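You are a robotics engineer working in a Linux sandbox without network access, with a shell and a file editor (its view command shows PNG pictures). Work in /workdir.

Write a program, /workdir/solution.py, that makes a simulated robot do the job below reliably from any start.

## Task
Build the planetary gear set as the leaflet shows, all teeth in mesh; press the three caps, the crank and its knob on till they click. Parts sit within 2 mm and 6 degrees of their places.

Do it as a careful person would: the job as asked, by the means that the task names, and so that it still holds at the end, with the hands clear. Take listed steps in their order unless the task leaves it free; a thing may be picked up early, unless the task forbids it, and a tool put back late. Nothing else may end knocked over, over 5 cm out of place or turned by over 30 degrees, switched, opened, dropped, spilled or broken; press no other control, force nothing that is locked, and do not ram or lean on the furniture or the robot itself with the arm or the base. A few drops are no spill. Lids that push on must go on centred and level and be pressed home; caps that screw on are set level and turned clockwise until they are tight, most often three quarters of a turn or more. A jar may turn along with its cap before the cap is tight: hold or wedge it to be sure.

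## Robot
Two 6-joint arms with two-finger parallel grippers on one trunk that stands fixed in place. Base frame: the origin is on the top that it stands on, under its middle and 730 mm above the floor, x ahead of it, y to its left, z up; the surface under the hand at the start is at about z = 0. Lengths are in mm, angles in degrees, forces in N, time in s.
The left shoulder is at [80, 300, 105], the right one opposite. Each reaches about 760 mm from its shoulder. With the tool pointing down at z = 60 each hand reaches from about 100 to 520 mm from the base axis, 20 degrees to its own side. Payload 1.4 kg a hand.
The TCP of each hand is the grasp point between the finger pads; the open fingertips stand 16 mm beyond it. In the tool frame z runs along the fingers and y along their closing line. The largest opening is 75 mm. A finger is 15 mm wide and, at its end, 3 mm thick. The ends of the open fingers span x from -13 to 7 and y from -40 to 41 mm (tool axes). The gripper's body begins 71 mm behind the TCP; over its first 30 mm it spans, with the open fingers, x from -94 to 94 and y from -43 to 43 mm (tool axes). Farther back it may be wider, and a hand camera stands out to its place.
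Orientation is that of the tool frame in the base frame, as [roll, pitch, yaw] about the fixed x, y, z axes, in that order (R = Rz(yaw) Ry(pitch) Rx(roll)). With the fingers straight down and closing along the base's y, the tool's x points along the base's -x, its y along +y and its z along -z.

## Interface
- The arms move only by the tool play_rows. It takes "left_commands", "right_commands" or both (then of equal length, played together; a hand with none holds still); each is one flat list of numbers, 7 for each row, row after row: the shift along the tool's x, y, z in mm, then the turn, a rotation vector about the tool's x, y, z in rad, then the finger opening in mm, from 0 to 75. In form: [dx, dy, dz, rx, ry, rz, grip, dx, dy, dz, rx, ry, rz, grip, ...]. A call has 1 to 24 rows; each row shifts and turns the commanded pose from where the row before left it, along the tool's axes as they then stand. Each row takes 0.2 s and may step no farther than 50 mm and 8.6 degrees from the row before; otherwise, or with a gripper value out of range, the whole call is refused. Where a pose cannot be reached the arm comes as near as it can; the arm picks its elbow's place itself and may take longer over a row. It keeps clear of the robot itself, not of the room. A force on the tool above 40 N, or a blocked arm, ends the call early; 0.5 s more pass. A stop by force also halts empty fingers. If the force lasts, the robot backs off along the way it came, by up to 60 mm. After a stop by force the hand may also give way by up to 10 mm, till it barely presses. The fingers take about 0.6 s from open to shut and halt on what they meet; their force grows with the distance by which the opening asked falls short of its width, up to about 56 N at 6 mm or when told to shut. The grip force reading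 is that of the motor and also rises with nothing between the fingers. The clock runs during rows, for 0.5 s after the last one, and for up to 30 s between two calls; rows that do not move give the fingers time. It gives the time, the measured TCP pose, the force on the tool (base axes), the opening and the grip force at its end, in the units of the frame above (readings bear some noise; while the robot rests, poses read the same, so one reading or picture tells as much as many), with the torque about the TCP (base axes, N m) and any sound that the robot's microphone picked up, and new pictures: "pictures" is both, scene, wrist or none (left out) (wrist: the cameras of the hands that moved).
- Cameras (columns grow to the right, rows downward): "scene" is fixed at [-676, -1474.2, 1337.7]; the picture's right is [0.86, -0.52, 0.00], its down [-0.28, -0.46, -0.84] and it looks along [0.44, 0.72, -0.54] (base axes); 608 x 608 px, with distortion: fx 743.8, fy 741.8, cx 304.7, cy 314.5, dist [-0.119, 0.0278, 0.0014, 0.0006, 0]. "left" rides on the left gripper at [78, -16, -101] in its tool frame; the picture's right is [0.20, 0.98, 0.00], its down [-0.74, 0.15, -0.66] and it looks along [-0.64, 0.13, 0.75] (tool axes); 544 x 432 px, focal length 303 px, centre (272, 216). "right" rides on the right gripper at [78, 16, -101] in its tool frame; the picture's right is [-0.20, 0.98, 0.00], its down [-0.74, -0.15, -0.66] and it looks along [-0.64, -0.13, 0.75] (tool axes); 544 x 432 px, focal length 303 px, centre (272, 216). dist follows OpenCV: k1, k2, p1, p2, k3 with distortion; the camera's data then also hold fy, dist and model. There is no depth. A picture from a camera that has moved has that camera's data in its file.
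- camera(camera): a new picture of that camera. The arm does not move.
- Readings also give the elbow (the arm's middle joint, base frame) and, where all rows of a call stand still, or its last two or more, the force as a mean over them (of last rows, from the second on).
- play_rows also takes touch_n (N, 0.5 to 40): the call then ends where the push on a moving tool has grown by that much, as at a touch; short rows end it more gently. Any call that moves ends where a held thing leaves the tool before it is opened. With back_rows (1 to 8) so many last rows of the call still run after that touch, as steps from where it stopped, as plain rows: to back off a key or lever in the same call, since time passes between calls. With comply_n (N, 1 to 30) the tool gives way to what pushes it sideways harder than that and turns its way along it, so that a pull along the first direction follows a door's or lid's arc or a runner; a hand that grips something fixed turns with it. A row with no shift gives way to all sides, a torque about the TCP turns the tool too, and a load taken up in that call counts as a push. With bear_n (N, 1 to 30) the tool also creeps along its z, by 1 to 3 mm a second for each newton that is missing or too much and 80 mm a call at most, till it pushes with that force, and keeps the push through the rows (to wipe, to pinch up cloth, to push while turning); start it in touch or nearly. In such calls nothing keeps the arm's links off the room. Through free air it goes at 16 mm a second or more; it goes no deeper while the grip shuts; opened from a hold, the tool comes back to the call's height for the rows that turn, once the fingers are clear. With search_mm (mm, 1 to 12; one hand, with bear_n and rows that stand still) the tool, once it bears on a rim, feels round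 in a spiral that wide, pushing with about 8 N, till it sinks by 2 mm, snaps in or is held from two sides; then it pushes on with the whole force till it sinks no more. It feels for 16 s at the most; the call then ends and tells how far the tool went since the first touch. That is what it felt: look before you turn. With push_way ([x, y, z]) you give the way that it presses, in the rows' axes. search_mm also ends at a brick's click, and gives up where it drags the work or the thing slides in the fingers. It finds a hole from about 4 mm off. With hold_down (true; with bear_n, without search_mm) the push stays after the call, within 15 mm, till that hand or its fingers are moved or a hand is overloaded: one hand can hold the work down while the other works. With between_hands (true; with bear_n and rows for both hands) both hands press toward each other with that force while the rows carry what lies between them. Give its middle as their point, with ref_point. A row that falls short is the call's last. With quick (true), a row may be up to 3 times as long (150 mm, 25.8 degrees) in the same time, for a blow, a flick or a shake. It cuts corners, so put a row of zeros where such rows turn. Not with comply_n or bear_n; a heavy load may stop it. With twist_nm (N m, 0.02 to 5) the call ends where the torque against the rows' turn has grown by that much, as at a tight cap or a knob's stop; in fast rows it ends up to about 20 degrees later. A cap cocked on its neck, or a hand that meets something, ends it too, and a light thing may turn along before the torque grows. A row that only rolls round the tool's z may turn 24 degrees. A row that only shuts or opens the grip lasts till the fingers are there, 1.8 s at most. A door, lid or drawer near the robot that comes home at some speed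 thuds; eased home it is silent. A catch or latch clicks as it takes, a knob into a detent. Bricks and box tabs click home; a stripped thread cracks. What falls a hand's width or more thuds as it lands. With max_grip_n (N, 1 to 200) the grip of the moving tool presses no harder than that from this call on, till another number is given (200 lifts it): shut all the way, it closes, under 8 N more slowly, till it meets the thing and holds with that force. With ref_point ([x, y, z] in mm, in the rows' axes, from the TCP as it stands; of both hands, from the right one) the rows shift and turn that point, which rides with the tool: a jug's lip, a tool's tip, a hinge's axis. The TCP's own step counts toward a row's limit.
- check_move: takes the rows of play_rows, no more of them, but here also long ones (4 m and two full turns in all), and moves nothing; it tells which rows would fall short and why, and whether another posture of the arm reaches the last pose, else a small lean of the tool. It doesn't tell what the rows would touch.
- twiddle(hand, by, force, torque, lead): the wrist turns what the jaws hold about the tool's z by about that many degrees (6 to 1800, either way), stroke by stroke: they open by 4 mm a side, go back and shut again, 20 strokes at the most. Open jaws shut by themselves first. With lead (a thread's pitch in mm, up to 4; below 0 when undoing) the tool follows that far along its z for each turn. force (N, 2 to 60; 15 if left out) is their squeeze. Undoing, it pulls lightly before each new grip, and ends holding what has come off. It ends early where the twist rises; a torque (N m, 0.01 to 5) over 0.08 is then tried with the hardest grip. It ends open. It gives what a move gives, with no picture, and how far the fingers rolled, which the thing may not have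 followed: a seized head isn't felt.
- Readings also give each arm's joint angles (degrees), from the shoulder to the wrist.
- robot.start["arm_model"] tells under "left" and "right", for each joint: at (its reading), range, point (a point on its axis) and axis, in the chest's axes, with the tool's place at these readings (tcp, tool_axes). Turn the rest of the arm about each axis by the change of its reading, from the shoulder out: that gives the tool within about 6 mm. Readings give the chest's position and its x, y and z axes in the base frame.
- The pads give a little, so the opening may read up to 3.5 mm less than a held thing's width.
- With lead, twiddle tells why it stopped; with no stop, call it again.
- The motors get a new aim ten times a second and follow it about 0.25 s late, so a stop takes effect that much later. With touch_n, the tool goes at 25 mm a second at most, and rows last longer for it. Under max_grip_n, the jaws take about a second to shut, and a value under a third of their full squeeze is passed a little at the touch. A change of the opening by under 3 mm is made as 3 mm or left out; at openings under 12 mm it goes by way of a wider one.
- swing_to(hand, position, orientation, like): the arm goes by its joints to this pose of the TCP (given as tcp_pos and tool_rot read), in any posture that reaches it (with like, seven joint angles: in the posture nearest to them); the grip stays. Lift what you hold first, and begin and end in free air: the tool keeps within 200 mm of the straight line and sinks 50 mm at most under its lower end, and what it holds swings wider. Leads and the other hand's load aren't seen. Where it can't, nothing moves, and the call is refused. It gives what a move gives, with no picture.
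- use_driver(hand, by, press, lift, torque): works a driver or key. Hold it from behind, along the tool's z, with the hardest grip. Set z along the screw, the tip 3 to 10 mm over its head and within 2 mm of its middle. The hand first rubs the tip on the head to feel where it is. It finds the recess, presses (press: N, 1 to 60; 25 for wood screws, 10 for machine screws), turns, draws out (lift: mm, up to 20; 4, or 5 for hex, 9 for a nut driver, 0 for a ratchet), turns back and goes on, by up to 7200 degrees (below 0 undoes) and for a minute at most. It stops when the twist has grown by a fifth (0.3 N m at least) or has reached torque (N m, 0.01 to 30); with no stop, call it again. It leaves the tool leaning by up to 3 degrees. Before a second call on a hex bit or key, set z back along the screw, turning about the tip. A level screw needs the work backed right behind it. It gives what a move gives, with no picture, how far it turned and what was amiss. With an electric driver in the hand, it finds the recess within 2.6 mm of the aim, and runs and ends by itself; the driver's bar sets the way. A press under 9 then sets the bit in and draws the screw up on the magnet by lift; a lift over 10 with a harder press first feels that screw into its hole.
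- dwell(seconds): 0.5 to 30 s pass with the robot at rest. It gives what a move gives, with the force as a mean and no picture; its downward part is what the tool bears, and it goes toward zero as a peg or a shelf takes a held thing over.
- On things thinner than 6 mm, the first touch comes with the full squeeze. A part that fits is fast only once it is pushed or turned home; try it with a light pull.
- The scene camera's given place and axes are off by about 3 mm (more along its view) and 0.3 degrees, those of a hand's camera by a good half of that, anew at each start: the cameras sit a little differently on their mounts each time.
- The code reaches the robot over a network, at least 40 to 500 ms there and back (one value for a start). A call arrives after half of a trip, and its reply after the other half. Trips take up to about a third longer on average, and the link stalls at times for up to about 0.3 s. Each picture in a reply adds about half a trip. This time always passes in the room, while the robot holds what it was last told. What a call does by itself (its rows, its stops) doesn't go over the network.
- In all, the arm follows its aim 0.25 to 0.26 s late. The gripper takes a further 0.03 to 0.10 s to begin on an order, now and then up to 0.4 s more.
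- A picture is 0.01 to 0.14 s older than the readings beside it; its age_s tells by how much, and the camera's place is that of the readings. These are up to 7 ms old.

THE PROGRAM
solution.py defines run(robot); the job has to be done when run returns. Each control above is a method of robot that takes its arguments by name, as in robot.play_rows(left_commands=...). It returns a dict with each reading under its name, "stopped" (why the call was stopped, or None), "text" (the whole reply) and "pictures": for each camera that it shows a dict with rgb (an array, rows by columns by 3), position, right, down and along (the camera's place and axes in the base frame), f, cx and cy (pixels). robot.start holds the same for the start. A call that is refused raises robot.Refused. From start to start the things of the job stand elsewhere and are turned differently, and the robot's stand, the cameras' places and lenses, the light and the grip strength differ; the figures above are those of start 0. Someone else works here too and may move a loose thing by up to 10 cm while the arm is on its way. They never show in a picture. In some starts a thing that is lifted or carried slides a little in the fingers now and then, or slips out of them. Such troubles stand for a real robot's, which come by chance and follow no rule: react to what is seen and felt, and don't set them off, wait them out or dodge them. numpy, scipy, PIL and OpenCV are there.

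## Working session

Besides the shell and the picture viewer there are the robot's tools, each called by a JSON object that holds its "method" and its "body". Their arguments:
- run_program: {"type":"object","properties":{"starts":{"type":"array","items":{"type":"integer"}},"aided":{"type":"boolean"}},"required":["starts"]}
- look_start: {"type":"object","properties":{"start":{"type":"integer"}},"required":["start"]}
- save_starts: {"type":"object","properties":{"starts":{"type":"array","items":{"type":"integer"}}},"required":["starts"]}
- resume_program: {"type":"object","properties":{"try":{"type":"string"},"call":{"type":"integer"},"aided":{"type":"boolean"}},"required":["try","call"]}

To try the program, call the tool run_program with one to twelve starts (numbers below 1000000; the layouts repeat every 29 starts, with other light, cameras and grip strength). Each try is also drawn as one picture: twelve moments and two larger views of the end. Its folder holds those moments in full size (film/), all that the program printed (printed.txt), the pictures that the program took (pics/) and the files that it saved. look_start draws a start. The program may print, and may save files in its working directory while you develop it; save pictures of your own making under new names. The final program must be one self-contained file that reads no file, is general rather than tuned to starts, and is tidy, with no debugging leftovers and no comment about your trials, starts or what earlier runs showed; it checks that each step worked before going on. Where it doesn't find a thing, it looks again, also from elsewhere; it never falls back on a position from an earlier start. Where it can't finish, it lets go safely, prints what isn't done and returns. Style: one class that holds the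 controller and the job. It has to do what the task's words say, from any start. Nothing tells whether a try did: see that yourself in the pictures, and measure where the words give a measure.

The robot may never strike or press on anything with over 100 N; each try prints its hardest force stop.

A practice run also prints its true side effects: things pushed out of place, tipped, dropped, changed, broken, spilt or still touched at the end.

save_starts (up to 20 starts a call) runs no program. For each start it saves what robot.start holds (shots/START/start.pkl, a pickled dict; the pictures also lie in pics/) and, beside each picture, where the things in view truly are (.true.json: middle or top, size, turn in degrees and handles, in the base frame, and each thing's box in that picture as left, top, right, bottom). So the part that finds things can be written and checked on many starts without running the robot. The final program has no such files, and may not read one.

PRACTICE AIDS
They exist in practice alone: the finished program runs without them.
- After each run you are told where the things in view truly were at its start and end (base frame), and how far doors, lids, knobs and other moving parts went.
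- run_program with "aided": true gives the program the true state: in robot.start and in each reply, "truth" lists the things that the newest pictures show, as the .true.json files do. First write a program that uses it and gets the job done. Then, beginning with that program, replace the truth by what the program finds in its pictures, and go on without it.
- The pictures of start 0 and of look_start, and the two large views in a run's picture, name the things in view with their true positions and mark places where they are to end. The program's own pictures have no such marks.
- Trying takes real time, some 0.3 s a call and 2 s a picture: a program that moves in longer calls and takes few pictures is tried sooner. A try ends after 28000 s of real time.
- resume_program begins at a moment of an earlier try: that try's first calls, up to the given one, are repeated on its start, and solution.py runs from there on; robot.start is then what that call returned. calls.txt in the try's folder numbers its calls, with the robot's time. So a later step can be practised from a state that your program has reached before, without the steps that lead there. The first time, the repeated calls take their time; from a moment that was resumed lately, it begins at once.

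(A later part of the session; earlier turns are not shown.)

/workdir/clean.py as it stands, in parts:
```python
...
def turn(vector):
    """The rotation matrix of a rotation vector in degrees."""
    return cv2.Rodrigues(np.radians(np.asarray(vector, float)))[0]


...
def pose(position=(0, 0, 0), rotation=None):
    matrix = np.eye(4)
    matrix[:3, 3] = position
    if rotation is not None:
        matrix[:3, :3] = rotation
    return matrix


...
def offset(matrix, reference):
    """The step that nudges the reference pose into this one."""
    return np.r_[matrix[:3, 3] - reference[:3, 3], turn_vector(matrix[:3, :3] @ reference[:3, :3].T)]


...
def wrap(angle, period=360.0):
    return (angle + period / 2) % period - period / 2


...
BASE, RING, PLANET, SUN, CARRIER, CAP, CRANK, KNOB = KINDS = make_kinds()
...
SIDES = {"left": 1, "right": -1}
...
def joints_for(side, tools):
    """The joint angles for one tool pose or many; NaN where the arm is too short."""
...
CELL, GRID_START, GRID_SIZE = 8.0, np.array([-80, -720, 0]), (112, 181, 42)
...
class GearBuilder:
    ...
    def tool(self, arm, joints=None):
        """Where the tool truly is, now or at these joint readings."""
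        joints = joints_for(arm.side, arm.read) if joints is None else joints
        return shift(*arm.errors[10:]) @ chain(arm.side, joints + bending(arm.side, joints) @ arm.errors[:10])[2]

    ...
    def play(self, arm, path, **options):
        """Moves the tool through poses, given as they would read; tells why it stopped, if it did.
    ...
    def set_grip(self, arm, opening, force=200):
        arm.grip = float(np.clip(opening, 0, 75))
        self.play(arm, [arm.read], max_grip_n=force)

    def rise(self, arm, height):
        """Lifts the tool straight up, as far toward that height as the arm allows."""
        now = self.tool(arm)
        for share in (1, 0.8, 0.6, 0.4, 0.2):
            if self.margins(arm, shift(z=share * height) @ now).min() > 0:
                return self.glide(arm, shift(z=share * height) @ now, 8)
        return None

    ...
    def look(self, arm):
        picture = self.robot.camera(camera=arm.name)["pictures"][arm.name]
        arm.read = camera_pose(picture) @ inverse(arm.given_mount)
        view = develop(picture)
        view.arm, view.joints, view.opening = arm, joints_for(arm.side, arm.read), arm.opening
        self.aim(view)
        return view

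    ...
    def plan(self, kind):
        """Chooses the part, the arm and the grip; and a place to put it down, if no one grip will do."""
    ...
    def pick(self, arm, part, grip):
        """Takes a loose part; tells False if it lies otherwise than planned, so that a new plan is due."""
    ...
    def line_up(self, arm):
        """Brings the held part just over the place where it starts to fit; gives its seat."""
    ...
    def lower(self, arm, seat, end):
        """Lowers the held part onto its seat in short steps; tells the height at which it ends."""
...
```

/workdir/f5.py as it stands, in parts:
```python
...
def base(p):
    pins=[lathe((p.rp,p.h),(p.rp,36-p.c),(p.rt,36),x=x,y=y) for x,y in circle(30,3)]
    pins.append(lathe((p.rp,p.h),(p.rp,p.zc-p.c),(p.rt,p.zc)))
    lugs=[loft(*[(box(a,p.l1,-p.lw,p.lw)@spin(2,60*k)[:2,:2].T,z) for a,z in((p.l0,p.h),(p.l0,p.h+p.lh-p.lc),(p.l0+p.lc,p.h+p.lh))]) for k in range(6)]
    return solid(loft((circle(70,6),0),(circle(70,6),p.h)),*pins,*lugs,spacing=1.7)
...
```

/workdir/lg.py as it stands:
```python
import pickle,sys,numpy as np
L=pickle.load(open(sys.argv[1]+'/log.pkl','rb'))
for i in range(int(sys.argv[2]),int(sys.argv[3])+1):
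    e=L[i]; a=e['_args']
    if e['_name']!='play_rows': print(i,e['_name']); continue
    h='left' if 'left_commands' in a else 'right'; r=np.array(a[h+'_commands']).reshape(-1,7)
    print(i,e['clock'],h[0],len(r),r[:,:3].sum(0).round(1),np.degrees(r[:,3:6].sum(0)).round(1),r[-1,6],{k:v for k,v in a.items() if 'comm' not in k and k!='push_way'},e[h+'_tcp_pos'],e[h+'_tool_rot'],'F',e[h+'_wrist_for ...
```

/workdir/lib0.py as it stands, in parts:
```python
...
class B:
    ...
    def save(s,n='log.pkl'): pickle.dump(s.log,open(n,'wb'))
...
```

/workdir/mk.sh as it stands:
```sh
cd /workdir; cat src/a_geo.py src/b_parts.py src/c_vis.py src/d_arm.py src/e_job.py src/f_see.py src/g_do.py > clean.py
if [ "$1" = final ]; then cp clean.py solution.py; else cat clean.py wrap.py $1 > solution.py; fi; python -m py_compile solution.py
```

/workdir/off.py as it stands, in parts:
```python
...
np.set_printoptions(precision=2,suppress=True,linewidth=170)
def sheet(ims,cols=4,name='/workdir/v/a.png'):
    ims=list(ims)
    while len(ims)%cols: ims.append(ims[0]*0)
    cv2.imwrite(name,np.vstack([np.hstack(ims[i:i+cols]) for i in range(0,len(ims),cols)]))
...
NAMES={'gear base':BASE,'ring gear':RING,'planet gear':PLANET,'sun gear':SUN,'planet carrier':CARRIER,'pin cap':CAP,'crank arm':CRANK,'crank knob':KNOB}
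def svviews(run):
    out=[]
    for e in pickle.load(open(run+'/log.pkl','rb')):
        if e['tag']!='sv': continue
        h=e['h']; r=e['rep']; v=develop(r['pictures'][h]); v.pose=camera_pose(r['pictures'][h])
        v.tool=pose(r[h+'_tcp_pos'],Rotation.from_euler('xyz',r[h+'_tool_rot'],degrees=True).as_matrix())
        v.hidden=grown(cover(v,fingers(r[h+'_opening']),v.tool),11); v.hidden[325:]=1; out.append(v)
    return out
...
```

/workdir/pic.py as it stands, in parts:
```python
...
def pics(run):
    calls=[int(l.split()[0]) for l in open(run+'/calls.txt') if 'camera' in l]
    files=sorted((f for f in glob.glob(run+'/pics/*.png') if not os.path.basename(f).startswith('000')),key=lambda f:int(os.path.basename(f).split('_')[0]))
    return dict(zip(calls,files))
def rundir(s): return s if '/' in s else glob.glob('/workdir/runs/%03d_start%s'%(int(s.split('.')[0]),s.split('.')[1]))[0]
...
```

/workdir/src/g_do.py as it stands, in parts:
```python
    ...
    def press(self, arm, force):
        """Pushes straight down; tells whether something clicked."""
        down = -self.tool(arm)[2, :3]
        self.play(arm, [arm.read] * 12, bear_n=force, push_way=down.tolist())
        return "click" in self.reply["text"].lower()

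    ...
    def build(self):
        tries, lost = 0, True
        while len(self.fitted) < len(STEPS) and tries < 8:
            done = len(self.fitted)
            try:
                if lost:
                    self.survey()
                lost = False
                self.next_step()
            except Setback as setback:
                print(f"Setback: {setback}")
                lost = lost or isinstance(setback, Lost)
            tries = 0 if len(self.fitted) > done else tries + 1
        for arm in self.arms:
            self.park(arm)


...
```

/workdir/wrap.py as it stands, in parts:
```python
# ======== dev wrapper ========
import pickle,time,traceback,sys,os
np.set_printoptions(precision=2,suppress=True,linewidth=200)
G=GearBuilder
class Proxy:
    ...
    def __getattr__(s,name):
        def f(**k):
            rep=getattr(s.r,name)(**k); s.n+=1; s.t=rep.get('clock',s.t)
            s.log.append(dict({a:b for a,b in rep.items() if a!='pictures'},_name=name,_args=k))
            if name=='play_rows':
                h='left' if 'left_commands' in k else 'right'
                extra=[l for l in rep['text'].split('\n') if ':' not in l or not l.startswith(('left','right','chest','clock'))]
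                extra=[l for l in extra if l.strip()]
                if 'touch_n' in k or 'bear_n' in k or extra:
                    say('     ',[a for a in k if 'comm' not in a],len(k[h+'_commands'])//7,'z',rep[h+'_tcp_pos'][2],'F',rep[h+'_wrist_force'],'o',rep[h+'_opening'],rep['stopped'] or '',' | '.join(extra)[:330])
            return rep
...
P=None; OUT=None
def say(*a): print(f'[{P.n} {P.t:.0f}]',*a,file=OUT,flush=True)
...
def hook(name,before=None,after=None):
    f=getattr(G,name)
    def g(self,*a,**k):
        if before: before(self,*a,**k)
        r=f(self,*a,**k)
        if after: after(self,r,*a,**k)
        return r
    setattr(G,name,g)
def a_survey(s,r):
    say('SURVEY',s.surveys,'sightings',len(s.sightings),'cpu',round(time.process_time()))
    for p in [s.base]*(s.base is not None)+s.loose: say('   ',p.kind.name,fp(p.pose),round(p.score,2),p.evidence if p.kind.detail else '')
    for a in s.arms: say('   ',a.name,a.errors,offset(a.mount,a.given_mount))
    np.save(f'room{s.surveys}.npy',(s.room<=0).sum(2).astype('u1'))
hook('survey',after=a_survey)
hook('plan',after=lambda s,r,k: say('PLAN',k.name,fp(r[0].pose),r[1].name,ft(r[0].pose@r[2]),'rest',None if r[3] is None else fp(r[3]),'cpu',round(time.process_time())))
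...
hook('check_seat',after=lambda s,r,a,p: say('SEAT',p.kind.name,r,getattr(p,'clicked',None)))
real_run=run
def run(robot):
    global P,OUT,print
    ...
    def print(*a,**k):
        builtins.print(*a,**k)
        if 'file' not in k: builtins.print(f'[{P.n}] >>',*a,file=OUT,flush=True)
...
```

View /workdir/v/a.png

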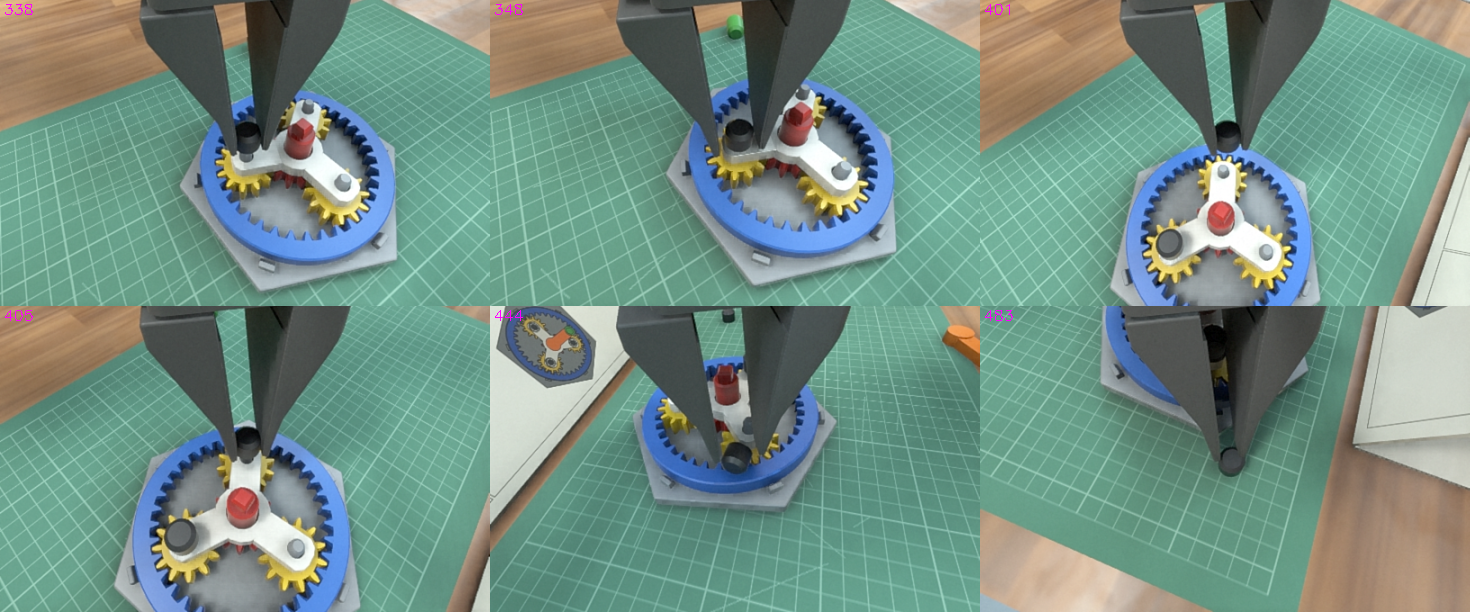

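```bash
cd /workdir && sed -i 's/return "click" in self.reply\["text"\].lower()/return any(sound in self.reply["text"] for sound in ("snap", "click"))/' src/g_do.py && python - <<'EOF'
s=open('/workdir/wrap.py').read()
s=s.replace("real_run=run\n",'''class PK(pickle.Pickler):
    def persistent_id(s,o):
        for i,k in enumerate(KINDS):
            if o is k: return i
        if o is P: return -1
class UP(pickle.Unpickler):
    def persistent_load(s,i): return P if i<0 else KINDS[i]
def ckpt(s,*a):
    d=dict(s.__dict__); d['room']=d['room'].astype('f2'); d['reply']={k:v for k,v in d['reply'].items() if k!='pictures'}
    if type(P.r).__name__!='Replay': PK(open(f'state{P.n}.pkl','wb')).dump(d)
hook('next_step',ckpt)
RESUME=None
def real_run(robot):
    if RESUME:
        g=G.__new__(G); g.__dict__=UP(open(RESUME,'rb')).load(); g.room=g.room.astype(float); P.n=int(RESUME.split('state')[-1][:-4]); P.log=P.log*(P.n+1)
    else: g=G(robot)
    g.build()
''')
s=s.replace("if 'touch_n' in k or 'bear_n' in k or extra:","if 'bear_n' in k or extra or rep['stopped']:")
open('/workdir/wrap.py','w').write(s)
s=open('/workdir/src/g_do.py').read()
s=s.replace("tries, lost = 0, True","tries, lost = 0, not self.surveys")
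open('/workdir/src/g_do.py','w').write(s)
EOF
cat > stop7.py <<'EOF'

STEPS=STEPS[:7]
EOF
sh mk.sh stop7.py
```

```text
(no output)
```

{"method": "run_program", "body": {"starts": [3,5]}}

```text
start 3: the program ran to its end; ended at 620 s after 460 calls; force stops 0; side effects: none; picture: runs/012_start3/film.png
truly, at the start (base frame, mm): gear base middle [401.0, 70.0, 18.0], turned -81.0 degrees; ring gear middle [433.0, 229.0, 6.0], turned -87.0 degrees; planet gear middle [333.0, -41.0, 6.0], turned -138.0 degrees; planet gear middle [398.0, -196.0, 6.0], turned 162.0 degrees; planet gear middle [335.0, -111.0, 6.0], turned -157.0 degrees; sun gear middle [185.0, -93.0, 21.0], turned 114.0 degrees; planet carrier middle [418.0, -69.0, 4.0], turned 126.0 degrees; pin cap middle [295.0, -214.0, 6.0], turned -144.0 degrees; pin cap middle [476.0, -154.0, 6.0], turned -86.0 degrees; pin cap middle [390.0, -142.0, 6.0], turned 164.0 degrees; crank arm middle [258.0, -121.0, 9.0], turned 113.0 degrees; crank knob middle [277.0, 123.0, 7.0], turned 152.0 degrees; vise head middle [390.0, -305.0, 23.0], turned -98.0 degrees; square stem middle [485.0, -330.0, 60.0], turned -90.0 degrees; brass sleeve middle [400.0, -375.0, 18.0], turned -82.0 degrees; rotary crank middle [317.0, -319.0, 12.0], turned -80.0 degrees
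truly, at the end (base frame, mm): gear base middle [422.0, 142.0, 18.0], turned -90.0 degrees; ring gear middle [423.0, 142.0, 15.0], turned -66.0 degrees; planet gear middle [407.0, 116.0, 15.0], turned 88.0 degrees; planet gear middle [452.0, 141.0, 15.0], turned 177.0 degrees; planet gear middle [408.0, 168.0, 15.0], turned -34.0 degrees; sun gear middle [422.0, 142.0, 30.0], turned 108.0 degrees; planet carrier middle [419.0, 136.0, 25.0], turned 150.0 degrees; pin cap middle [408.0, 168.0, 37.0], turned 39.0 degrees; pin cap middle [476.0, -154.0, 6.0], turned -86.0 degrees; pin cap middle [390.0, -142.0, 6.0], turned 164.0 degrees; crank arm middle [258.0, -121.0, 9.0], turned 113.0 degrees; crank knob middle [277.0, 123.0, 7.0], turned 152.0 degrees; knurled nut middle [320.0, -400.0, 7.0], turned 90.0 degrees; jaw shaft middle [305.0, -530.0, 24.0], turned 90.0 degrees; rotary crank middle [317.0, -319.0, 12.0], turned -80.0 degrees; brass sleeve middle [400.0, -375.0, 18.0], turned -82.0 degrees
Setback: the set is not to be seen
Setback: the pin cap does not show in the fingers
Setback: a pose is beyond the right arm

start 5: the program ran to its end; ended at 466 s after 298 calls; force stops 1, the hardest at 40 N; side effects: none; picture: runs/012_start5/film.png
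truly, at the start (base frame, mm): gear base middle [418.0, -31.0, 18.0], turned -88.0 degrees; ring gear middle [394.0, 264.0, 6.0], turned 102.0 degrees; planet gear middle [235.0, -182.0, 6.0], turned -57.0 degrees; planet gear middle [294.0, -58.0, 6.0], turned 73.0 degrees; planet gear middle [432.0, -145.0, 6.0], turned 83.0 degrees; sun gear middle [219.0, -28.0, 21.0], turned 64.0 degrees; planet carrier middle [266.0, 203.0, 4.0], turned -172.0 degrees; pin cap middle [252.0, 116.0, 6.0], turned -22.0 degrees; pin cap middle [290.0, 30.0, 6.0], turned 121.0 degrees; pin cap middle [494.0, 110.0, 6.0], turned -37.0 degrees; crank arm middle [152.0, -23.0, 9.0], turned 80.0 degrees; crank knob middle [324.0, -253.0, 7.0], turned 119.0 degrees; vise head middle [390.0, -355.0, 23.0], turned -98.0 degrees; rotary crank middle [317.0, -369.0, 12.0], turned -80.0 degrees; brass sleeve middle [400.0, -425.0, 18.0], turned -82.0 degrees; knurled nut middle [320.0, -450.0, 7.0], turned 90.0 degrees
truly, at the end (base frame, mm): gear base middle [416.0, -30.0, 18.0], turned -88.0 degrees; ring gear middle [416.0, -30.0, 15.0], turned -128.0 degrees; planet gear middle [402.0, -57.0, 15.0], turned -11.0 degrees; planet gear middle [447.0, -29.0, 15.0], turned 49.0 degrees; planet gear middle [400.0, -5.0, 15.0], turned 168.0 degrees; sun gear middle [416.0, -31.0, 30.0], turned -30.0 degrees; planet carrier middle [423.0, -30.0, 25.0], turned -88.0 degrees; pin cap middle [252.0, 116.0, 6.0], turned -22.0 degrees; pin cap middle [430.0, -7.0, 15.0], turned 45.0 degrees; pin cap middle [494.0, 110.0, 6.0], turned -37.0 degrees; crank arm middle [152.0, -23.0, 9.0], turned 80.0 degrees; crank knob middle [324.0, -253.0, 7.0], turned 119.0 degrees; knurled nut middle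 [320.0, -450.0, 7.0], turned 90.0 degrees; rotary crank middle [317.0, -369.0, 12.0], turned -80.0 degrees; brass sleeve middle [400.0, -425.0, 18.0], turned -82.0 degrees; vise head middle [390.0, -355.0, 23.0], turned -98.0 degrees
```

```bash
cd /workdir && grep -E "SEAT|lowered|>>|bear" runs/012_start3/dev.txt | cut -c1-200; echo; grep -E "SEAT|lowered|>>|bear|force" runs/012_start5/dev.txt | cut -c1-260; tail -9 runs/012_start5/dev.txt | cut -c1-200;  python lg.py runs/012_start5 285 294
```

```text
[49] >> Setback: the set is not to be seen
[100 171]   lowered 0.4 [-0.14  1.49  0.42  0.03 -0.06 -0.34]
[103 174] SEAT ring gear [ -0.01   0.16   0.31   0.14   0.25  -0.01   0.9  505.  ] False
[152 230]   lowered 7.5 [-0.25  0.03  7.53  0.03  0.15 -0.09]
[155 233] SEAT planet gear [ -0.14  -0.09   0.11   0.26   0.7   -0.1    0.87 146.  ] False
[195 277]   lowered 7.1 [-0.54  0.54  7.15  0.18  0.33  0.2 ]
[198 279] SEAT planet gear [  0.21  -0.14  -0.81   0.15   0.41  -0.18   0.73 123.  ] False
[262 372]   lowered 6.7 [ 0.15  0.64  6.66 -0.01 -0.02  0.07]
[265 375] SEAT planet gear [  0.3   -0.17   1.08   0.13  -0.06  13.08   0.91 146.  ] False
[305 420]   lowered 0.3 [ 0.13  0.08  0.33 -0.06 -0.03  0.01]
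[308 423] SEAT sun gear [  0.15   0.15  -0.33   0.58  -0.44   0.12   0.81 121.  ] False
[355 475]   lowered 1.1 [ 0.05 -0.05  1.05 -0.11 -0.18 -0.14]
[358 477] SEAT planet carrier [ -0.14   0.04   0.21  -0.39  -0.22  -0.15   0.8  103.  ] False
[394] >> Setback: the pin cap does not show in the fingers
[396] >> Setback: a pose is beyond the right arm
[454 608]   lowered 1.6 [-0.26 -0.4   1.62 -0.1   0.04 -0.25]
[455 610]       ['bear_n', 'push_way'] 12 z 42.9 F [-3.5, 1.6, 21.5] o 12.9  
[458 613] SEAT pin cap [ 0.08 -0.25 -0.28 -0.52  1.43 -0.56  0.89 25.  ] False

[71 122]   lowered 1.2 [ 0.35 -0.22  1.2  -0.09 -0.12 -0.06]
[74 125] SEAT ring gear [ -0.03   0.09   0.28   0.05   0.32   0.02   0.92 451.  ] False
[109 182]   lowered 7.4 [-0.44 -0.16  7.41 -0.02  0.21 -0.  ]
[112 185] SEAT planet gear [ -0.16   0.08   0.15   0.06   0.77   0.32   0.86 143.  ] False
[146 234]   lowered 10.5 [-0.31 -0.12 10.51 -0.01 -0.12 -0.31]
[149 237] SEAT planet gear [  0.1   -0.11   8.27   0.72   0.6    1.47   0.82 121.  ] False
[186 290]   lowered 7.1 [ 0.3  -0.42  7.13 -0.04  0.1   0.08]
[189 293] SEAT planet gear [  0.2    0.16  -1.02  -0.45   0.61   0.2    0.69 117.  ] False
[213 329]   lowered 13.3 [ 0.18 -0.02 13.29  0.17 -0.18  0.03]
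[216 332] SEAT sun gear [  0.17  -0.16  -0.4   -0.02  -0.3    0.06   0.77 118.  ] False
[251 390]   lowered 1.1 [ 0.37 -0.5   1.07  0.03 -0.23 -0.02]
[254 393] SEAT planet carrier [ -0.05  -0.05   0.18   0.85  -0.18   0.01   0.76 122.  ] False
[292 452]   lowered 3.2 [-0.2   0.99  3.23  0.14 -0.27  0.16]
[293 455]       ['bear_n', 'push_way'] 12 z 52.3 F [-1.5, -1.3, 18.1] o 12.9  
[294 456]       ['max_grip_n'] 1 z 55.3 F [2.0, 0.9, 1.1] o 23.1 stopped in row 1 (right hand): the force on the tool passed its limit at 40 N (the readings are from after the stop); the commanded pose is now the measured one stops so far: 1, the hardest at 40
[296 458] SEAT pin cap [ 0.47  0.24  4.36 -0.46  0.87 -2.88  0.25  9.  ] False
[292 452]   lowered 3.2 [-0.2   0.99  3.23  0.14 -0.27  0.16]
[293 455]       ['bear_n', 'push_way'] 12 z 52.3 F [-1.5, -1.3, 18.1] o 12.9  
[294 456]       ['max_grip_n'] 1 z 55.3 F [2.0, 0.9, 1.1] o 23.1 stopped in row 1 (right hand): the force on the tool passed its limit at 40 N (the readings are from after the stop); the commanded pos
[295 458]       [] 5 z 84.9 F [-2.2, -1.2, -0.9] o 20.1  stops so far: 1, the hardest at 40 N
[296 458]   set (400.6,-35.2,-0.2 h1.3 t0.2) 0.82/108 0.93/392 0.72/81 0.82/68 0.95/53 0.98/41 0.80/158 0.17/6 [140.5, 106.4, -13.7, 46.1, -32.2, 120.2] 
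[296 458] SEAT pin cap [ 0.47  0.24  4.36 -0.46  0.87 -2.88  0.25  9.  ] False
[297 465]       [] 24 z 157.7 F [2.1, 0.2, 0.8] o 20.1  stops so far: 1, the hardest at 40 N
[298 466]       [] 4 z 158.6 F [1.1, -0.3, 0.9] o 20.1  stops so far: 1, the hardest at 40 N
[298 466] END cpu 27
285 444.1 r 1 [0.5 0.8 0.5] [ 0.   0.  -0.1] 0.0 {} [443.6, -12.8, 66.7] [174.4, 5.6, 119.5] F [-1.1, -1.7, 0.6] 12.9 36.6  
286 445.1 r 1 [ 0.5 -0.4  1.3] [ 0.3  0.1 -0.1] 0.0 {} [443.0, -12.5, 65.9] [174.5, 5.6, 119.6] F [1.2, 1.2, 0.4] 12.9 36.5  
287 446.1 r 1 [-0.  -0.   0.8] [ 0.2  0.1 -0. ] 0.0 {} [443.6, -12.0, 65.9] [174.7, 5.4, 119.6] F [-3.0, -1.5, -0.3] 12.9 36.2  
288 447.2 r 1 [-0.1 -0.6  0.7] [ 0.1 -0.1 -0.1] 0.0 {} [443.6, -12.1, 65.7] [174.7, 5.4, 119.6] F [0.3, 1.0, 1.5] 12.9 36.2  
289 448.3 r 1 [-0.1 -0.6  0.6] [ 0.1 -0.1 -0.1] 0.0 {} [442.9, -13.2, 65.1] [175.1, 5.5, 119.7] F [5.4, 3.8, 1.2] 12.9 36.5  
290 449.3 r 1 [0.4 0.4 0.2] [-0.2  0.   0. ] 0.0 {} [442.0, -12.2, 64.0] [175.3, 5.6, 119.9] F [-2.2, -0.8, -0.8] 12.9 35.9  
291 450.6 r 2 [-0.4  0.5  4.9] [-0.5  0.1  0.2] 0.0 {'touch_n': 14} [443.0, -12.7, 57.9] [174.8, 5.5, 119.8] F [0.7, -0.6, -0.3] 12.9 36.4  
292 451.8 r 2 [ 0.5 -0.   3.9] [ 0.  -0.   0.1] 0.0 {'touch_n': 14} [442.9, -11.5, 57.3] [174.5, 5.5, 119.8] F [-2.3, -2.4, 2.4] 12.9 36.0  
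293 455.0 r 12 [0. 0. 0.] [0. 0. 0.] 0.0 {'bear_n': 25} [442.7, -10.6, 52.3] [172.7, 4.7, 120.0] F [-1.5, -1.3, 18.1] 12.9 36.3  
294 456.1 r 1 [0. 0. 0.] [0. 0. 0.] 20.0 {'max_grip_n': 200} [443.7, -10.4, 55.3] [172.1, 4.1, 120.1] F [2.0, 0.9, 1.1] 23.1 0.0 stopped in row 1 (right hand): the force on the tool passed its limit at 40 N (the readings are from after the stop); the commanded pose is now the measured one 
```

```bash
cd /workdir && cat > j1.py <<'EOF'
from off import *
def series(run):
    L=pickle.load(open(run+'/log.pkl','rb')); out={'left':[],'right':[]}
    rd=lambda e,h: pose(e[h+'_tcp_pos'],Rotation.from_euler('xyz',e[h+'_tool_rot'],degrees=True).as_matrix())
    cmd={h:rd(L[0],h) for h in out}
    for i,e in enumerate(L[1:],1):
        if e.get('_name')!='play_rows': continue
        a=e['_args']; h='left' if 'left_commands' in a else 'right'
        if 'bear_n' in a or e['stopped']: break
        path=[]
        for r in np.array(a[h+'_commands']).reshape(-1,7):
            cmd[h]=cmd[h]@pose(r[:3],turn(np.degrees(r[3:6]))); path.append(joints_for(SIDES[h],cmd[h]))
        if 'out of reach' in e['text']: print('reach',i)
        out[h].append(dict(i=i,c=path[-1],m=joints_for(SIDES[h],rd(e,h)),path=path,F=e[h+'_wrist_force'],touch='touch_n' in a,dp=rd(e,h)[:3,3]-cmd[h][:3,3]))
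    return out
if __name__=='__main__':
    S=series(sys.argv[1])[sys.argv[2]]
    for p,s in zip(S,S[1:]):
        if int(sys.argv[3])<=s['i']<=int(sys.argv[4]): print(s['i'],len(s['path']),'dc',s['c']-p['c'],'dm',s['m']-p['m'],'e',s['m']-s['c'],s['dp'].round(1))
EOF
python j1.py runs/012_start5 right 258 292
```

```text
258 11 dc [22.69  9.48 -6.97 -2.96 -0.04  9.59] dm [22.67 10.02 -7.74 -2.56  0.1   9.54] e [-0.12  0.06 -0.29  0.38  0.07  0.04] [ 0.7 -0.9  0.9]
260 7 dc [-0.01  0.78  5.72 -6.61 -0.2  -0.05] dm [ 0.04  0.4   5.69 -6.65 -0.07  0.02] e [-0.08 -0.32 -0.32  0.34  0.21  0.11] [ 1.2 -0.2  3.5]
261 1 dc [-0.02  0.39  0.43 -0.39 -0.12 -0.09] dm [ 0.05  0.27  0.64 -0.55 -0.03 -0.04] e [-0.01 -0.44 -0.11  0.17  0.3   0.17] [ 0.9 -0.1  3.3]
263 3 dc [-0.08  0.6   1.67 -2.22 -0.2  -0.05] dm [-0.09  0.49  1.86 -2.32 -0.28  0.02] e [-0.02 -0.55  0.08  0.08  0.22  0.24] [ 0.6 -0.2  3.3]
264 1 dc [ 0.07  0.27  0.13 -0.37  0.17 -0.02] dm [-0.04  0.35  0.17 -0.38  0.02 -0.03] e [-0.13 -0.47  0.12  0.06  0.06  0.22] [ 0.8 -0.6  2.7]
266 1 dc [-0.1  -0.06 -0.03 -0.01  0.05 -0.13] dm [-0.01 -0.05  0.03 -0.05  0.04 -0.31] e [-0.04 -0.46  0.18  0.02  0.05  0.04] [ 0.2 -0.5  2.4]
267 1 dc [-0.07 -0.05 -0.    0.03  0.09  0.09] dm [-0.04  0.02  0.01 -0.03 -0.01 -0.14] e [-0.01 -0.38  0.19 -0.04 -0.05 -0.19] [-0.1 -0.3  1.9]
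268 1 dc [0. 0. 0. 0. 0. 0.] dm [ 0.03 -0.03  0.05 -0.08 -0.06  0.23] e [ 0.02 -0.41  0.24 -0.13 -0.11  0.04] [-0.4  0.2  1.9]
269 6 dc [ 0.01 -1.55 -7.8   9.35  0.    0.01] dm [-0.04 -0.91 -7.68  9.45 -0.03 -0.01] e [-0.03  0.23  0.36 -0.03 -0.14  0.02] [-1.1 -1.2 -3. ]
271 17 dc [-20.88   8.56 -21.27  11.81   5.54  56.45] dm [-20.86   7.91 -21.34  11.65   5.49  56.19] e [-0.01 -0.41  0.29 -0.19 -0.19 -0.25] [-0.5  0.2  2.1]
273 1 dc [ 0.14  0.7  -1.27  1.19  0.4   0.04] dm [ 0.17  0.67 -1.26  1.34  0.48  0.29] e [ 0.02 -0.43  0.3  -0.04 -0.11  0.  ] [-1.  -0.   2.1]
274 6 dc [ 0.08 -0.88  8.01 -7.08  0.16 -0.26] dm [ 0.03 -0.07  7.16 -6.67  0.36 -0.06] e [-0.03  0.38 -0.55  0.37  0.09  0.19] [ 0.7 -0.2 -0.6]
275 1 dc [ 0.05 -0.62  0.99 -0.64 -0.15 -0.14] dm [-0.04 -0.77  1.27 -0.76 -0.12 -0.46] e [-0.12  0.23 -0.27  0.26  0.12 -0.13] [ 0.6 -1.3 -0.7]
276 1 dc [ 0.08 -0.05  0.04 -0.08 -0.06  0.21] dm [ 0.03  0.1  -0.12  0.13  0.1   0.03] e [-0.17  0.37 -0.43  0.47  0.28 -0.3 ] [ 0.7 -2.2 -1.3]
277 1 dc [ 0.06 -0.12  0.13 -0.18 -0.13  0.18] dm [ 0.16 -0.29  0.35 -0.39 -0.02  0.62] e [-0.07  0.2  -0.21  0.26  0.39  0.15] [ 0.8 -1.6 -0.9]
279 1 dc [ 0.11 -0.05  0.24 -0.21 -0.14 -0.58] dm [-0.02 -0.03  0.29 -0.33 -0.34 -0.49] e [-0.19  0.21 -0.16  0.13  0.19  0.24] [ 1.4 -1.7 -1.1]
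280 1 dc [ 0.15  0.05 -0.03  0.03  0.12 -0.22] dm [ 0.17  0.02 -0.27  0.21  0.06 -0.44] e [-0.17  0.18 -0.4   0.31  0.13  0.02] [ 1.2 -1.4  0.3]
281 1 dc [ 0.02  0.04  0.17 -0.12  0.07  0.11] dm [ 0.01  0.12  0.19 -0.21 -0.    0.02] e [-0.18  0.26 -0.37  0.23  0.05 -0.06] [ 1.2 -1.2 -0.4]
283 1 dc [ 0.01 -0.06 -0.01  0.14  0.05  0.26] dm [-0.01 -0.08  0.21 -0.04 -0.01  0.  ] e [-0.2   0.25 -0.15  0.04 -0.01 -0.32] [ 1.  -1.3 -1.3]
284 1 dc [ 0.03  0.05 -0.23  0.22  0.09  0.27] dm [-0.03 -0.34  0.25  0.13  0.13  0.36] e [-0.26 -0.14  0.32 -0.05  0.03 -0.23] [ 0.4 -2.4 -0.4]
285 1 dc [ 0.05  0.31 -0.42  0.12 -0.01 -0.01] dm [ 0.06 -0.04 -0.19 -0.16  0.14  0.11] e [-0.24 -0.48  0.55 -0.33  0.18 -0.11] [ 1.  -2.4  1.3]
286 1 dc [ 0.    0.33 -0.27  0.24 -0.11 -0.09] dm [ 0.07  0.03  0.13 -0.06 -0.01 -0.02] e [-0.18 -0.79  0.95 -0.62  0.28 -0.05] [ 0.8 -2.3  1.8]
287 1 dc [-0.05  0.31 -0.37  0.28 -0.11 -0.07] dm [-0.07  0.49 -0.84  0.53 -0.22 -0.03] e [-0.2  -0.61  0.49 -0.38  0.17 -0.01] [ 1.3 -1.7  2.6]
288 1 dc [ 0.   -0.06  0.26 -0.12  0.06 -0.05] dm [-0.01 -0.02  0.08 -0.06 -0.   -0.01] e [-0.21 -0.58  0.31 -0.32  0.11  0.03] [ 1.7 -1.4  3.2]
289 1 dc [ 0.01 -0.04  0.2  -0.07  0.06 -0.04] dm [-0.04  0.16 -0.19  0.42  0.06 -0.11] e [-0.26 -0.37 -0.08  0.17  0.12 -0.04] [ 1.4 -2.1  3.2]
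290 1 dc [ 0.04 -0.16  0.34 -0.38  0.01  0.04] dm [ 0.19  0.23 -0.17  0.15  0.09  0.  ] e [-0.12  0.02 -0.59  0.7   0.19 -0.07] [ 0.4 -1.6  2.3]
291 2 dc [-0.13 -0.46  1.94 -1.96 -0.07  0.06] dm [-0.14 -0.58  2.44 -2.37 -0.07 -0.09] e [-0.13 -0.1  -0.09  0.29  0.19 -0.22] [ 0.2 -1.8  1. ]
292 2 dc [ 0.01  0.1   0.72 -0.79  0.    0.14] dm [ 0.14 -0.2   0.51 -0.6   0.03  0.11] e [ 0.   -0.41 -0.3   0.48  0.22 -0.25] [-0.2 -0.9  4.4]
```

```bash
cd /workdir && rm v/a.png; python pic.py 4 1.8 12.5 270: 278: 282: 296: 12.3 394: 450: 458: 11.3 338: ; sed -n '/^\[258/,/^\[292/p' runs/012_start5/dev.txt | cut -c1-150 | grep -v " set "; sed -n '/^\[358/,/^\[454/p' runs/012_start3/dev.txt | cut -c1-150 | grep -v " set "; python lg.py runs/012_start3 452 457
```

```text
[358 477] SEAT planet carrier [ -0.14   0.04   0.21  -0.39  -0.22  -0.15   0.8  103.  ] False
[358 477] PLAN pin cap (289.7,-216.7,0.0 h25.2 t0.0) right (291,-216,18 yaw25 pitch-15) rest None cpu 34
[363 492]   find (289.0,-217.2,0.0 h32.0 t0.0) moved 0.9 
[367 496]   find (289.8,-216.9,0.0 h28.2 t0.0) moved 0.9 
[372 500]   find (289.6,-216.3,0.0 h19.9 t0.0) moved 0.7 
[375 504]   load [-0.01 -0.21 -0.02  0.12  0.06  0.57] o 12.9 
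[378 512]   load [ 0.02 -0.03  0.08  0.03 -0.53  0.13] o 12.9 
[385 518]   load [-0.23  0.37 -0.02 -0.5   4.28 -2.15] o 12.9 
[394] >> Setback: the pin cap does not show in the fingers
[396 528]   load [-1.05 -0.62 -0.98  0.3  17.81  1.07] o 12.9 
[396] >> Setback: a pose is beyond the right arm
[399 537]   load [-2.67 -0.32  3.56  0.18  2.05  0.55] o 12.9 
[405 545] PLAN pin cap (322.9,0.9,0.0 h24.7 t0.0) left (322,0,18 yaw25 pitch-0) rest None cpu 38
[410 562]   find (320.8,0.2,0.0 h26.2 t0.0) moved 2.2 
[417 568]   find (321.1,-0.1,0.0 h33.6 t0.0) moved 0.4 
[420 571]   find (321.3,-0.7,0.0 h38.8 t0.0) moved 0.6 
[425 576]   load [-0.53 -0.24  0.23  0.05  0.    0.39] o 12.9 
[428 583]   load [-0.3  -0.09  0.14 -0.    0.21  0.17] o 12.9 
[434 589]   load [-0.42 -0.1   0.09  0.16  7.8  -0.79] o 12.9 
[442 596]   load [-0.24  0.27  0.01 -0.04 -0.08 -0.7 ] o 12.9 
[450 603]   lined (-15.0,26.0,27.6 h-60.0 t0.0) (388,135,54 yaw-49 pitch8) [-0.12 -0.55  9.51 -0.03  0.11 -0.15]
[454 608]   lowered 1.6 [-0.26 -0.4   1.62 -0.1   0.04 -0.25]
452 605.6 l 3 [ 0.2 -0.   5. ] [ 0.3 -0.   0.4] 0.0 {'touch_n': 14} [389.0, 135.9, 48.3] [-179.4, 8.7, 133.6] F [-0.8, -0.2, 0.6] 12.9 33.2  
453 606.6 l 2 [0.5 0.4 2.9] [0.  0.3 0.2] 0.0 {'touch_n': 14} [389.0, 136.0, 47.2] [-179.4, 8.8, 133.5] F [1.0, -0.4, 2.0] 12.9 34.1  
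454 607.5 l 1 [0.2 0.3 1.8] [0.  0.3 0.1] 0.0 {'touch_n': 14} [389.0, 135.8, 47.0] [-179.3, 8.5, 133.2] F [0.8, 0.0, 2.6] 12.9 33.3  
455 610.5 l 12 [0. 0. 0.] [0. 0. 0.] 0.0 {'bear_n': 25} [389.0, 135.5, 42.9] [-179.9, 10.3, 133.1] F [-3.5, 1.6, 21.5] 12.9 33.4  
456 611.5 l 1 [0. 0. 0.] [0. 0. 0.] 20.0 {'max_grip_n': 200} [391.2, 135.7, 42.4] [179.5, 10.6, 133.2] F [-3.2, 0.8, 21.1] 20.1 0.0  
457 613.2 l 5 [ -6.4   0.4 -33.1] [-0. -0.  0.] 20.0 {} [391.6, 135.8, 44.5] [179.9, 9.6, 133.3] F [-4.7, 2.1, 3.2] 19.8 0.1  
```

View /workdir/v/a.png

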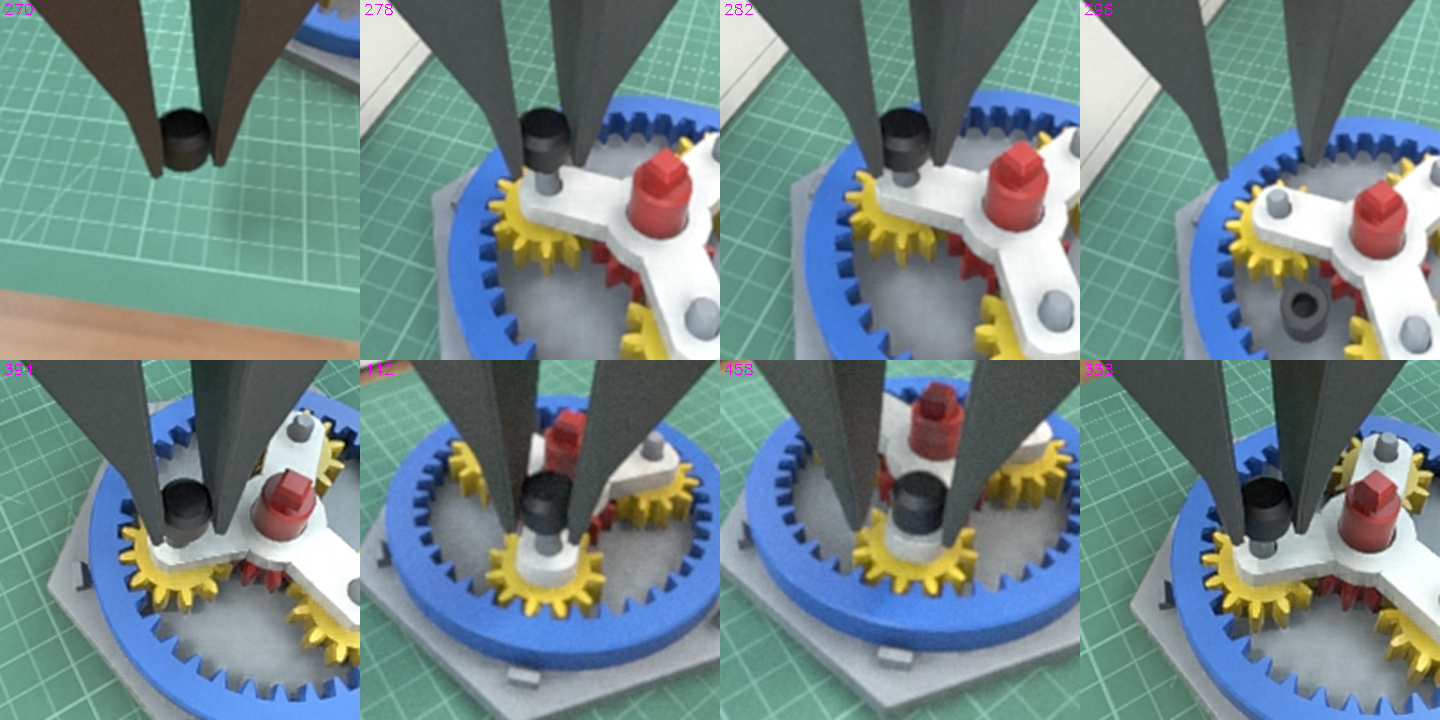

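```bash
cd /workdir
python - <<'EOF'
s=open('/workdir/wrap.py').read()
a=s.index('class PK'); b=s.index('RESUME=None')
s=s[:a]+'''ROOMS={}
class PK(pickle.Pickler):
    def persistent_id(s,o):
        for i,k in enumerate(KINDS):
            if o is k: return i
        if o is P: return -1
        if isinstance(o,np.ndarray) and o.shape==GRID_SIZE:
            if id(o) not in ROOMS: ROOMS[id(o)]=(f'room{len(ROOMS)}.npy',o); np.save(ROOMS[id(o)][0],o.astype('f2'))
            return ROOMS[id(o)][0]
def loadstate(f):
    class UP(pickle.Unpickler):
        def persistent_load(s,i): return np.load(os.path.dirname(f)+'/'+i).astype(float) if isinstance(i,str) else P if i<0 else KINDS[i]
    g=G.__new__(G); g.__dict__=UP(open(f,'rb')).load(); return g
def ckpt(s,tag):
    d=dict(s.__dict__); d['reply']={k:v for k,v in d['reply'].items() if k!='pictures'}
    if type(P.r).__name__!='Replay': PK(open(f'{tag}{P.n}.pkl','wb')).dump(d)
hook('next_step',lambda s:ckpt(s,'state')); hook('look',lambda s,a:ckpt(s,'look'))
'''+s[b:]
s=s.replace("g=G.__new__(G); g.__dict__=UP(open(RESUME,'rb')).load(); g.room=g.room.astype(float); P.n=int(RESUME.split('state')[-1][:-4]);","g=loadstate(RESUME); P.n=int(re.findall(r'\\d+',RESUME)[-1]);")
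s=s.replace("import pickle,time","import re,pickle,time")
s=s.replace("    np.save(f'room{s.surveys}.npy',(s.room<=0).sum(2).astype('u1'))\n","")
s=s.replace("    g.build()\n","    main(g)\ndef main(g): g.build()\n")
s=s.replace("extra=[l for l in extra if l.strip()]","extra=[l for l in extra if l.strip() and not l.startswith('stops so far')]")
open('/workdir/wrap.py','w').write(s)
EOF
cat > dbg.py <<'EOF'
import glob,json,os
exec(open('/workdir/clean.py').read()+open('/workdir/wrap.py').read())
from pic import pics,rundir
src=open('/workdir/off.py').read(); exec(src[src.index('def sheet'):src.index('def svviews')])
class Replay:
    Refused=Exception
    def __init__(s,run,n): s.run=run; s.n=n; s.log=pickle.load(open(run+'/log.pkl','rb')); s.start=s.log[0]; s.files=pics(run)
    def picture(s,n):
        f=s.files[n]; d=json.load(open(f[:-3]+'json')); d['rgb']=cv2.imread(f)[...,::-1].copy(); d.update(s.log[n].get('_cam',{})); return d
    def camera(s,camera):
        s.n+=1
        while s.n not in s.files: s.n+=1
        return {'pictures':{camera:s.picture(s.n)}}
    def play_rows(s,**k):
        if s.log[s.n+1]['_name']=='play_rows': s.n+=1
        n=s.n
        while s.log[n].get('_name','play_rows')!='play_rows': n-=1
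        return s.log[n]
def at(run,n):
    "state before camera call n -> g, arm"
    global P,OUT
    run=rundir(run); r=Replay(run,n-1); P=Proxy(r); P.n=n-1; OUT=sys.stdout
    g=loadstate(f'{run}/look{n-1}.pkl'); return g,g.arms['right' in r.files[n]]
def looks(run): return sorted(pics(rundir(run)))
def gray(v,m,box,size=420):
    w=Record(**v.__dict__); w.image=np.dstack([m*255]*3); return w
EOF
sed -i "s/s.log.append(dict({a:b for a,b in rep.items() if a!='pictures'},_name=name,_args=k))/s.log.append(dict({a:b for a,b in rep.items() if a!='pictures'},_name=name,_args=k,_cam={a:b for p in rep.get('pictures',{}).values() for a,b in p.items() if a!='rgb'}))/" wrap.py
ls runs/012_start3/state* | xargs -n1 basename | tr '\n' ' '
cat > x1.py <<'EOF'

import pickle as _p
def loadstate(f):
    class UP(pickle.Unpickler):
        def persistent_load(s,i): return P if i<0 else KINDS[i]
    g=G.__new__(G); g.__dict__=UP(open(f,'rb')).load(); g.room=g.room.astype(float); return g
RESUME='/workdir/runs/012_start3/state405.pkl'
def main(g):
    part,arm,grip,rest=g.plan(CAP); g.pick(arm,part,grip); g.set_grip(arm,0,200)
    seat=g.line_up(arm)
    def st(t): say(t,offset(g.tool(arm)@arm.in_hand,g.base.pose@seat),arm.force,g.reply.get(arm.name+'_mean force'),g.reply[arm.name+'_grip_force'])
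    st('lined')
    g.lower(arm,seat,3); st('low')
    down=lambda: (-g.tool(arm)[2,:3]).tolist()
    for f in (4,8,14,20,25,30):
        g.play(arm,[arm.read]*8,bear_n=f,push_way=down()); st(f'bear{f}')
    g.look(arm)
    for f in (1,1):
        g.play(arm,[arm.read]*8,bear_n=f,push_way=down()); st(f'bear{f}')
    g.look(arm)
    g.set_grip(arm,22); st('open'); g.rise(arm,30); st('up'); g.look(arm)
EOF
sh mk.sh x1.py
```

```text
state103.pkl state155.pkl state198.pkl state229.pkl state265.pkl state28.pkl state308.pkl state358.pkl state394.pkl state396.pkl state405.pkl state79.pkl 
```

{"method": "resume_program", "body": {"try": "012_start3", "call": 405}}

```text
start 3: the program ran to its end; ended at 628 s after 61 calls; force stops 0; side effects: none; picture: runs/013_start3/film.png
truly, at the start (base frame, mm): gear base middle [401.0, 70.0, 18.0], turned -81.0 degrees; ring gear middle [433.0, 229.0, 6.0], turned -87.0 degrees; planet gear middle [333.0, -41.0, 6.0], turned -138.0 degrees; planet gear middle [398.0, -196.0, 6.0], turned 162.0 degrees; planet gear middle [335.0, -111.0, 6.0], turned -157.0 degrees; sun gear middle [185.0, -93.0, 21.0], turned 114.0 degrees; planet carrier middle [418.0, -69.0, 4.0], turned 126.0 degrees; pin cap middle [295.0, -214.0, 6.0], turned -144.0 degrees; pin cap middle [476.0, -154.0, 6.0], turned -86.0 degrees; pin cap middle [390.0, -142.0, 6.0], turned 164.0 degrees; crank arm middle [258.0, -121.0, 9.0], turned 113.0 degrees; crank knob middle [277.0, 123.0, 7.0], turned 152.0 degrees; vise head middle [390.0, -305.0, 23.0], turned -98.0 degrees; square stem middle [485.0, -330.0, 60.0], turned -90.0 degrees; brass sleeve middle [400.0, -375.0, 18.0], turned -82.0 degrees; rotary crank middle [317.0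, -319.0, 12.0], turned -80.0 degrees
truly, at the end (base frame, mm): gear base middle [412.0, 111.0, 18.0], turned -77.0 degrees; ring gear middle [413.0, 111.0, 15.0], turned -53.0 degrees; planet gear middle [404.0, 83.0, 15.0], turned 101.0 degrees; planet gear middle [442.0, 118.0, 15.0], turned -170.0 degrees; planet gear middle [392.0, 133.0, 15.0], turned -22.0 degrees; sun gear middle [412.0, 111.0, 30.0], turned 122.0 degrees; planet carrier middle [410.0, 104.0, 25.0], turned 163.0 degrees; pin cap middle [441.0, 118.0, 36.0], turned 130.0 degrees; pin cap middle [476.0, -154.0, 6.0], turned -86.0 degrees; pin cap middle [390.0, -142.0, 6.0], turned 164.0 degrees; crank arm middle [258.0, -121.0, 9.0], turned 113.0 degrees; crank knob middle [277.0, 123.0, 7.0], turned 152.0 degrees; knurled nut middle [320.0, -400.0, 7.0], turned 90.0 degrees; jaw shaft middle [305.0, -530.0, 24.0], turned 90.0 degrees; rotary crank middle [317.0, -319.0, 12.0], turned -80.0 degrees; gear set leaflet middle [643.0, 78.0, 133.0], turned -90.0 degrees
```

```bash
cd /workdir && cut -c1-190 runs/013_start3/dev.txt | tail -32; cat runs/013_start3/printed.txt | tail
```

```text
[422 574]   load [-2.68  0.63  3.24 -0.25  4.48 -1.48] o 12.9 
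[426 583]   load [-0.17  0.04  0.02 -0.01  0.13 -0.11] o 12.5 
[426 583]   set (410.2,110.4,-0.1 h11.9 t0.2) 0.93/97 0.90/396 0.94/66 0.67/73 0.77/66 0.93/27 0.75/179 [23.8, -152.3, 145.0, -3.1, 17.9, 120.4] 
[432 588]   load [ 0.14 -0.13  0.01  0.03 -0.22  0.38] o 12.5 
[432 588]   set (409.9,109.3,-0.1 h12.1 t0.3) 0.83/94 0.91/354 0.96/47 0.55/61 0.88/59 0.97/38 0.78/153 [23.7, -152.8, 145.0, -4.3, 18.0, 120.2] 
[441 596]   load [-0.01  0.05  0.07 -0.01  0.16 -0.14] o 12.5 
[441 596]   set (409.9,109.2,0.1 h12.1 t0.2) 0.83/94 0.92/355 0.96/50 0.58/63 0.88/61 0.93/42 0.81/153 [23.6, -152.5, 144.9, -3.6, 17.4, 120.3] 
[448 602]   load [ 0.01  0.14 -0.01 -0.04 -0.14 -0.38] o 12.5 
[448 602]   set (410.2,109.6,0.2 h12.2 t0.2) 0.83/93 0.93/357 0.98/52 0.57/64 0.84/59 0.91/39 0.79/154 [23.6, -152.5, 144.9, -4.2, 18.0, 120.2] 
[451 605]   lined (30.0,0.0,27.6 h-75.0 t0.0) (437,120,58 yaw-64 pitch4) [ 0.16  0.2  10.22  0.06  0.11  0.07]
[451 605] lined [ 0.16  0.2  10.22  0.06  0.11  0.07] [ 1.4 -1.1  0.5] None 55.7
[453 607]   lowered 3.4 [-0.22 -0.64  3.43 -0.03  0.06 -0.03]
[453 607] low [-0.22 -0.64  3.43 -0.03  0.06 -0.03] [1.  0.  0.9] None 56.4
[454 609]       ['bear_n', 'push_way'] 8 z 51.4 F [2.7, -0.8, 6.7] o 12.5  
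[454 609] bear4 [ 0.72 -0.7   2.19 -0.28 -0.51  0.01] [ 2.7 -0.8  6.7] [0.87, -0.45, 3.94] 55.2
[455 611]       ['bear_n', 'push_way'] 8 z 50.9 F [0.6, -0.7, 6.9] o 12.5  
[455 611] bear8 [ 1.05 -0.3   1.75 -0.36 -0.99  0.05] [ 0.6 -0.7  6.9] [1.17, -0.66, 7.57] 56.1
[456 613]       ['bear_n', 'push_way'] 8 z 49.9 F [0.4, 0.2, 10.9] o 12.5  
[456 613] bear14 [ 1.76 -0.08  0.87 -0.43 -2.14 -0.06] [ 0.4  0.2 10.9] [2.39, -1.18, 12.72] 56.2
[457 616]       ['bear_n', 'push_way'] 8 z 43.6 F [0.1, 0.2, 17.3] o 12.5  
[457 616] bear20 [ 3.   -1.09 -5.33 -0.86 -3.02  0.02] [ 0.1  0.2 17.3] [0.47, -0.51, 15.67] 56.1
[458 618]       ['bear_n', 'push_way'] 8 z 43.0 F [-0.5, -0.8, 23.4] o 12.5  
[458 618] bear25 [ 3.46 -1.   -5.85 -0.99 -3.64  0.08] [-0.5 -0.8 23.4] [-0.55, -0.42, 22.29] 55.8
[459 620]       ['bear_n', 'push_way'] 8 z 41.2 F [-2.5, 0.7, 28.4] o 12.5  
[459 620] bear30 [ 2.62 -0.56 -7.57 -0.94 -4.16  0.04] [-2.5  0.7 28.4] [-2.16, 0.23, 26.92] 56.5
[461 622]       ['bear_n', 'push_way'] 8 z 44.2 F [-3.9, 1.2, 9.2] o 12.5  
[461 622] bear1 [ 3.48 -0.18 -4.79 -0.2  -2.8   0.11] [-3.9  1.2  9.2] [-4.97, 1.62, 13.79] 55.7
[462 625]       ['bear_n', 'push_way'] 8 z 44.5 F [-5.1, 2.5, 5.8] o 12.5  
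[462 625] bear1 [ 3.44 -0.04 -4.51 -0.06 -2.62  0.1 ] [-5.1  2.5  5.8] [-5.76, 2.58, 5.62] 55.7
[464 626] open [ 5.02  0.08 -4.22 -0.28 -2.62  0.19] [-3.8  1.4  7.3] [-4.5, 2.17, 5.44] 0.1
[465 628] up [ 3.27 -0.05  6.93  0.43 -0.59  0.14] [-2.   0.2  0. ] None 0.2
[466 628] END cpu 5
```

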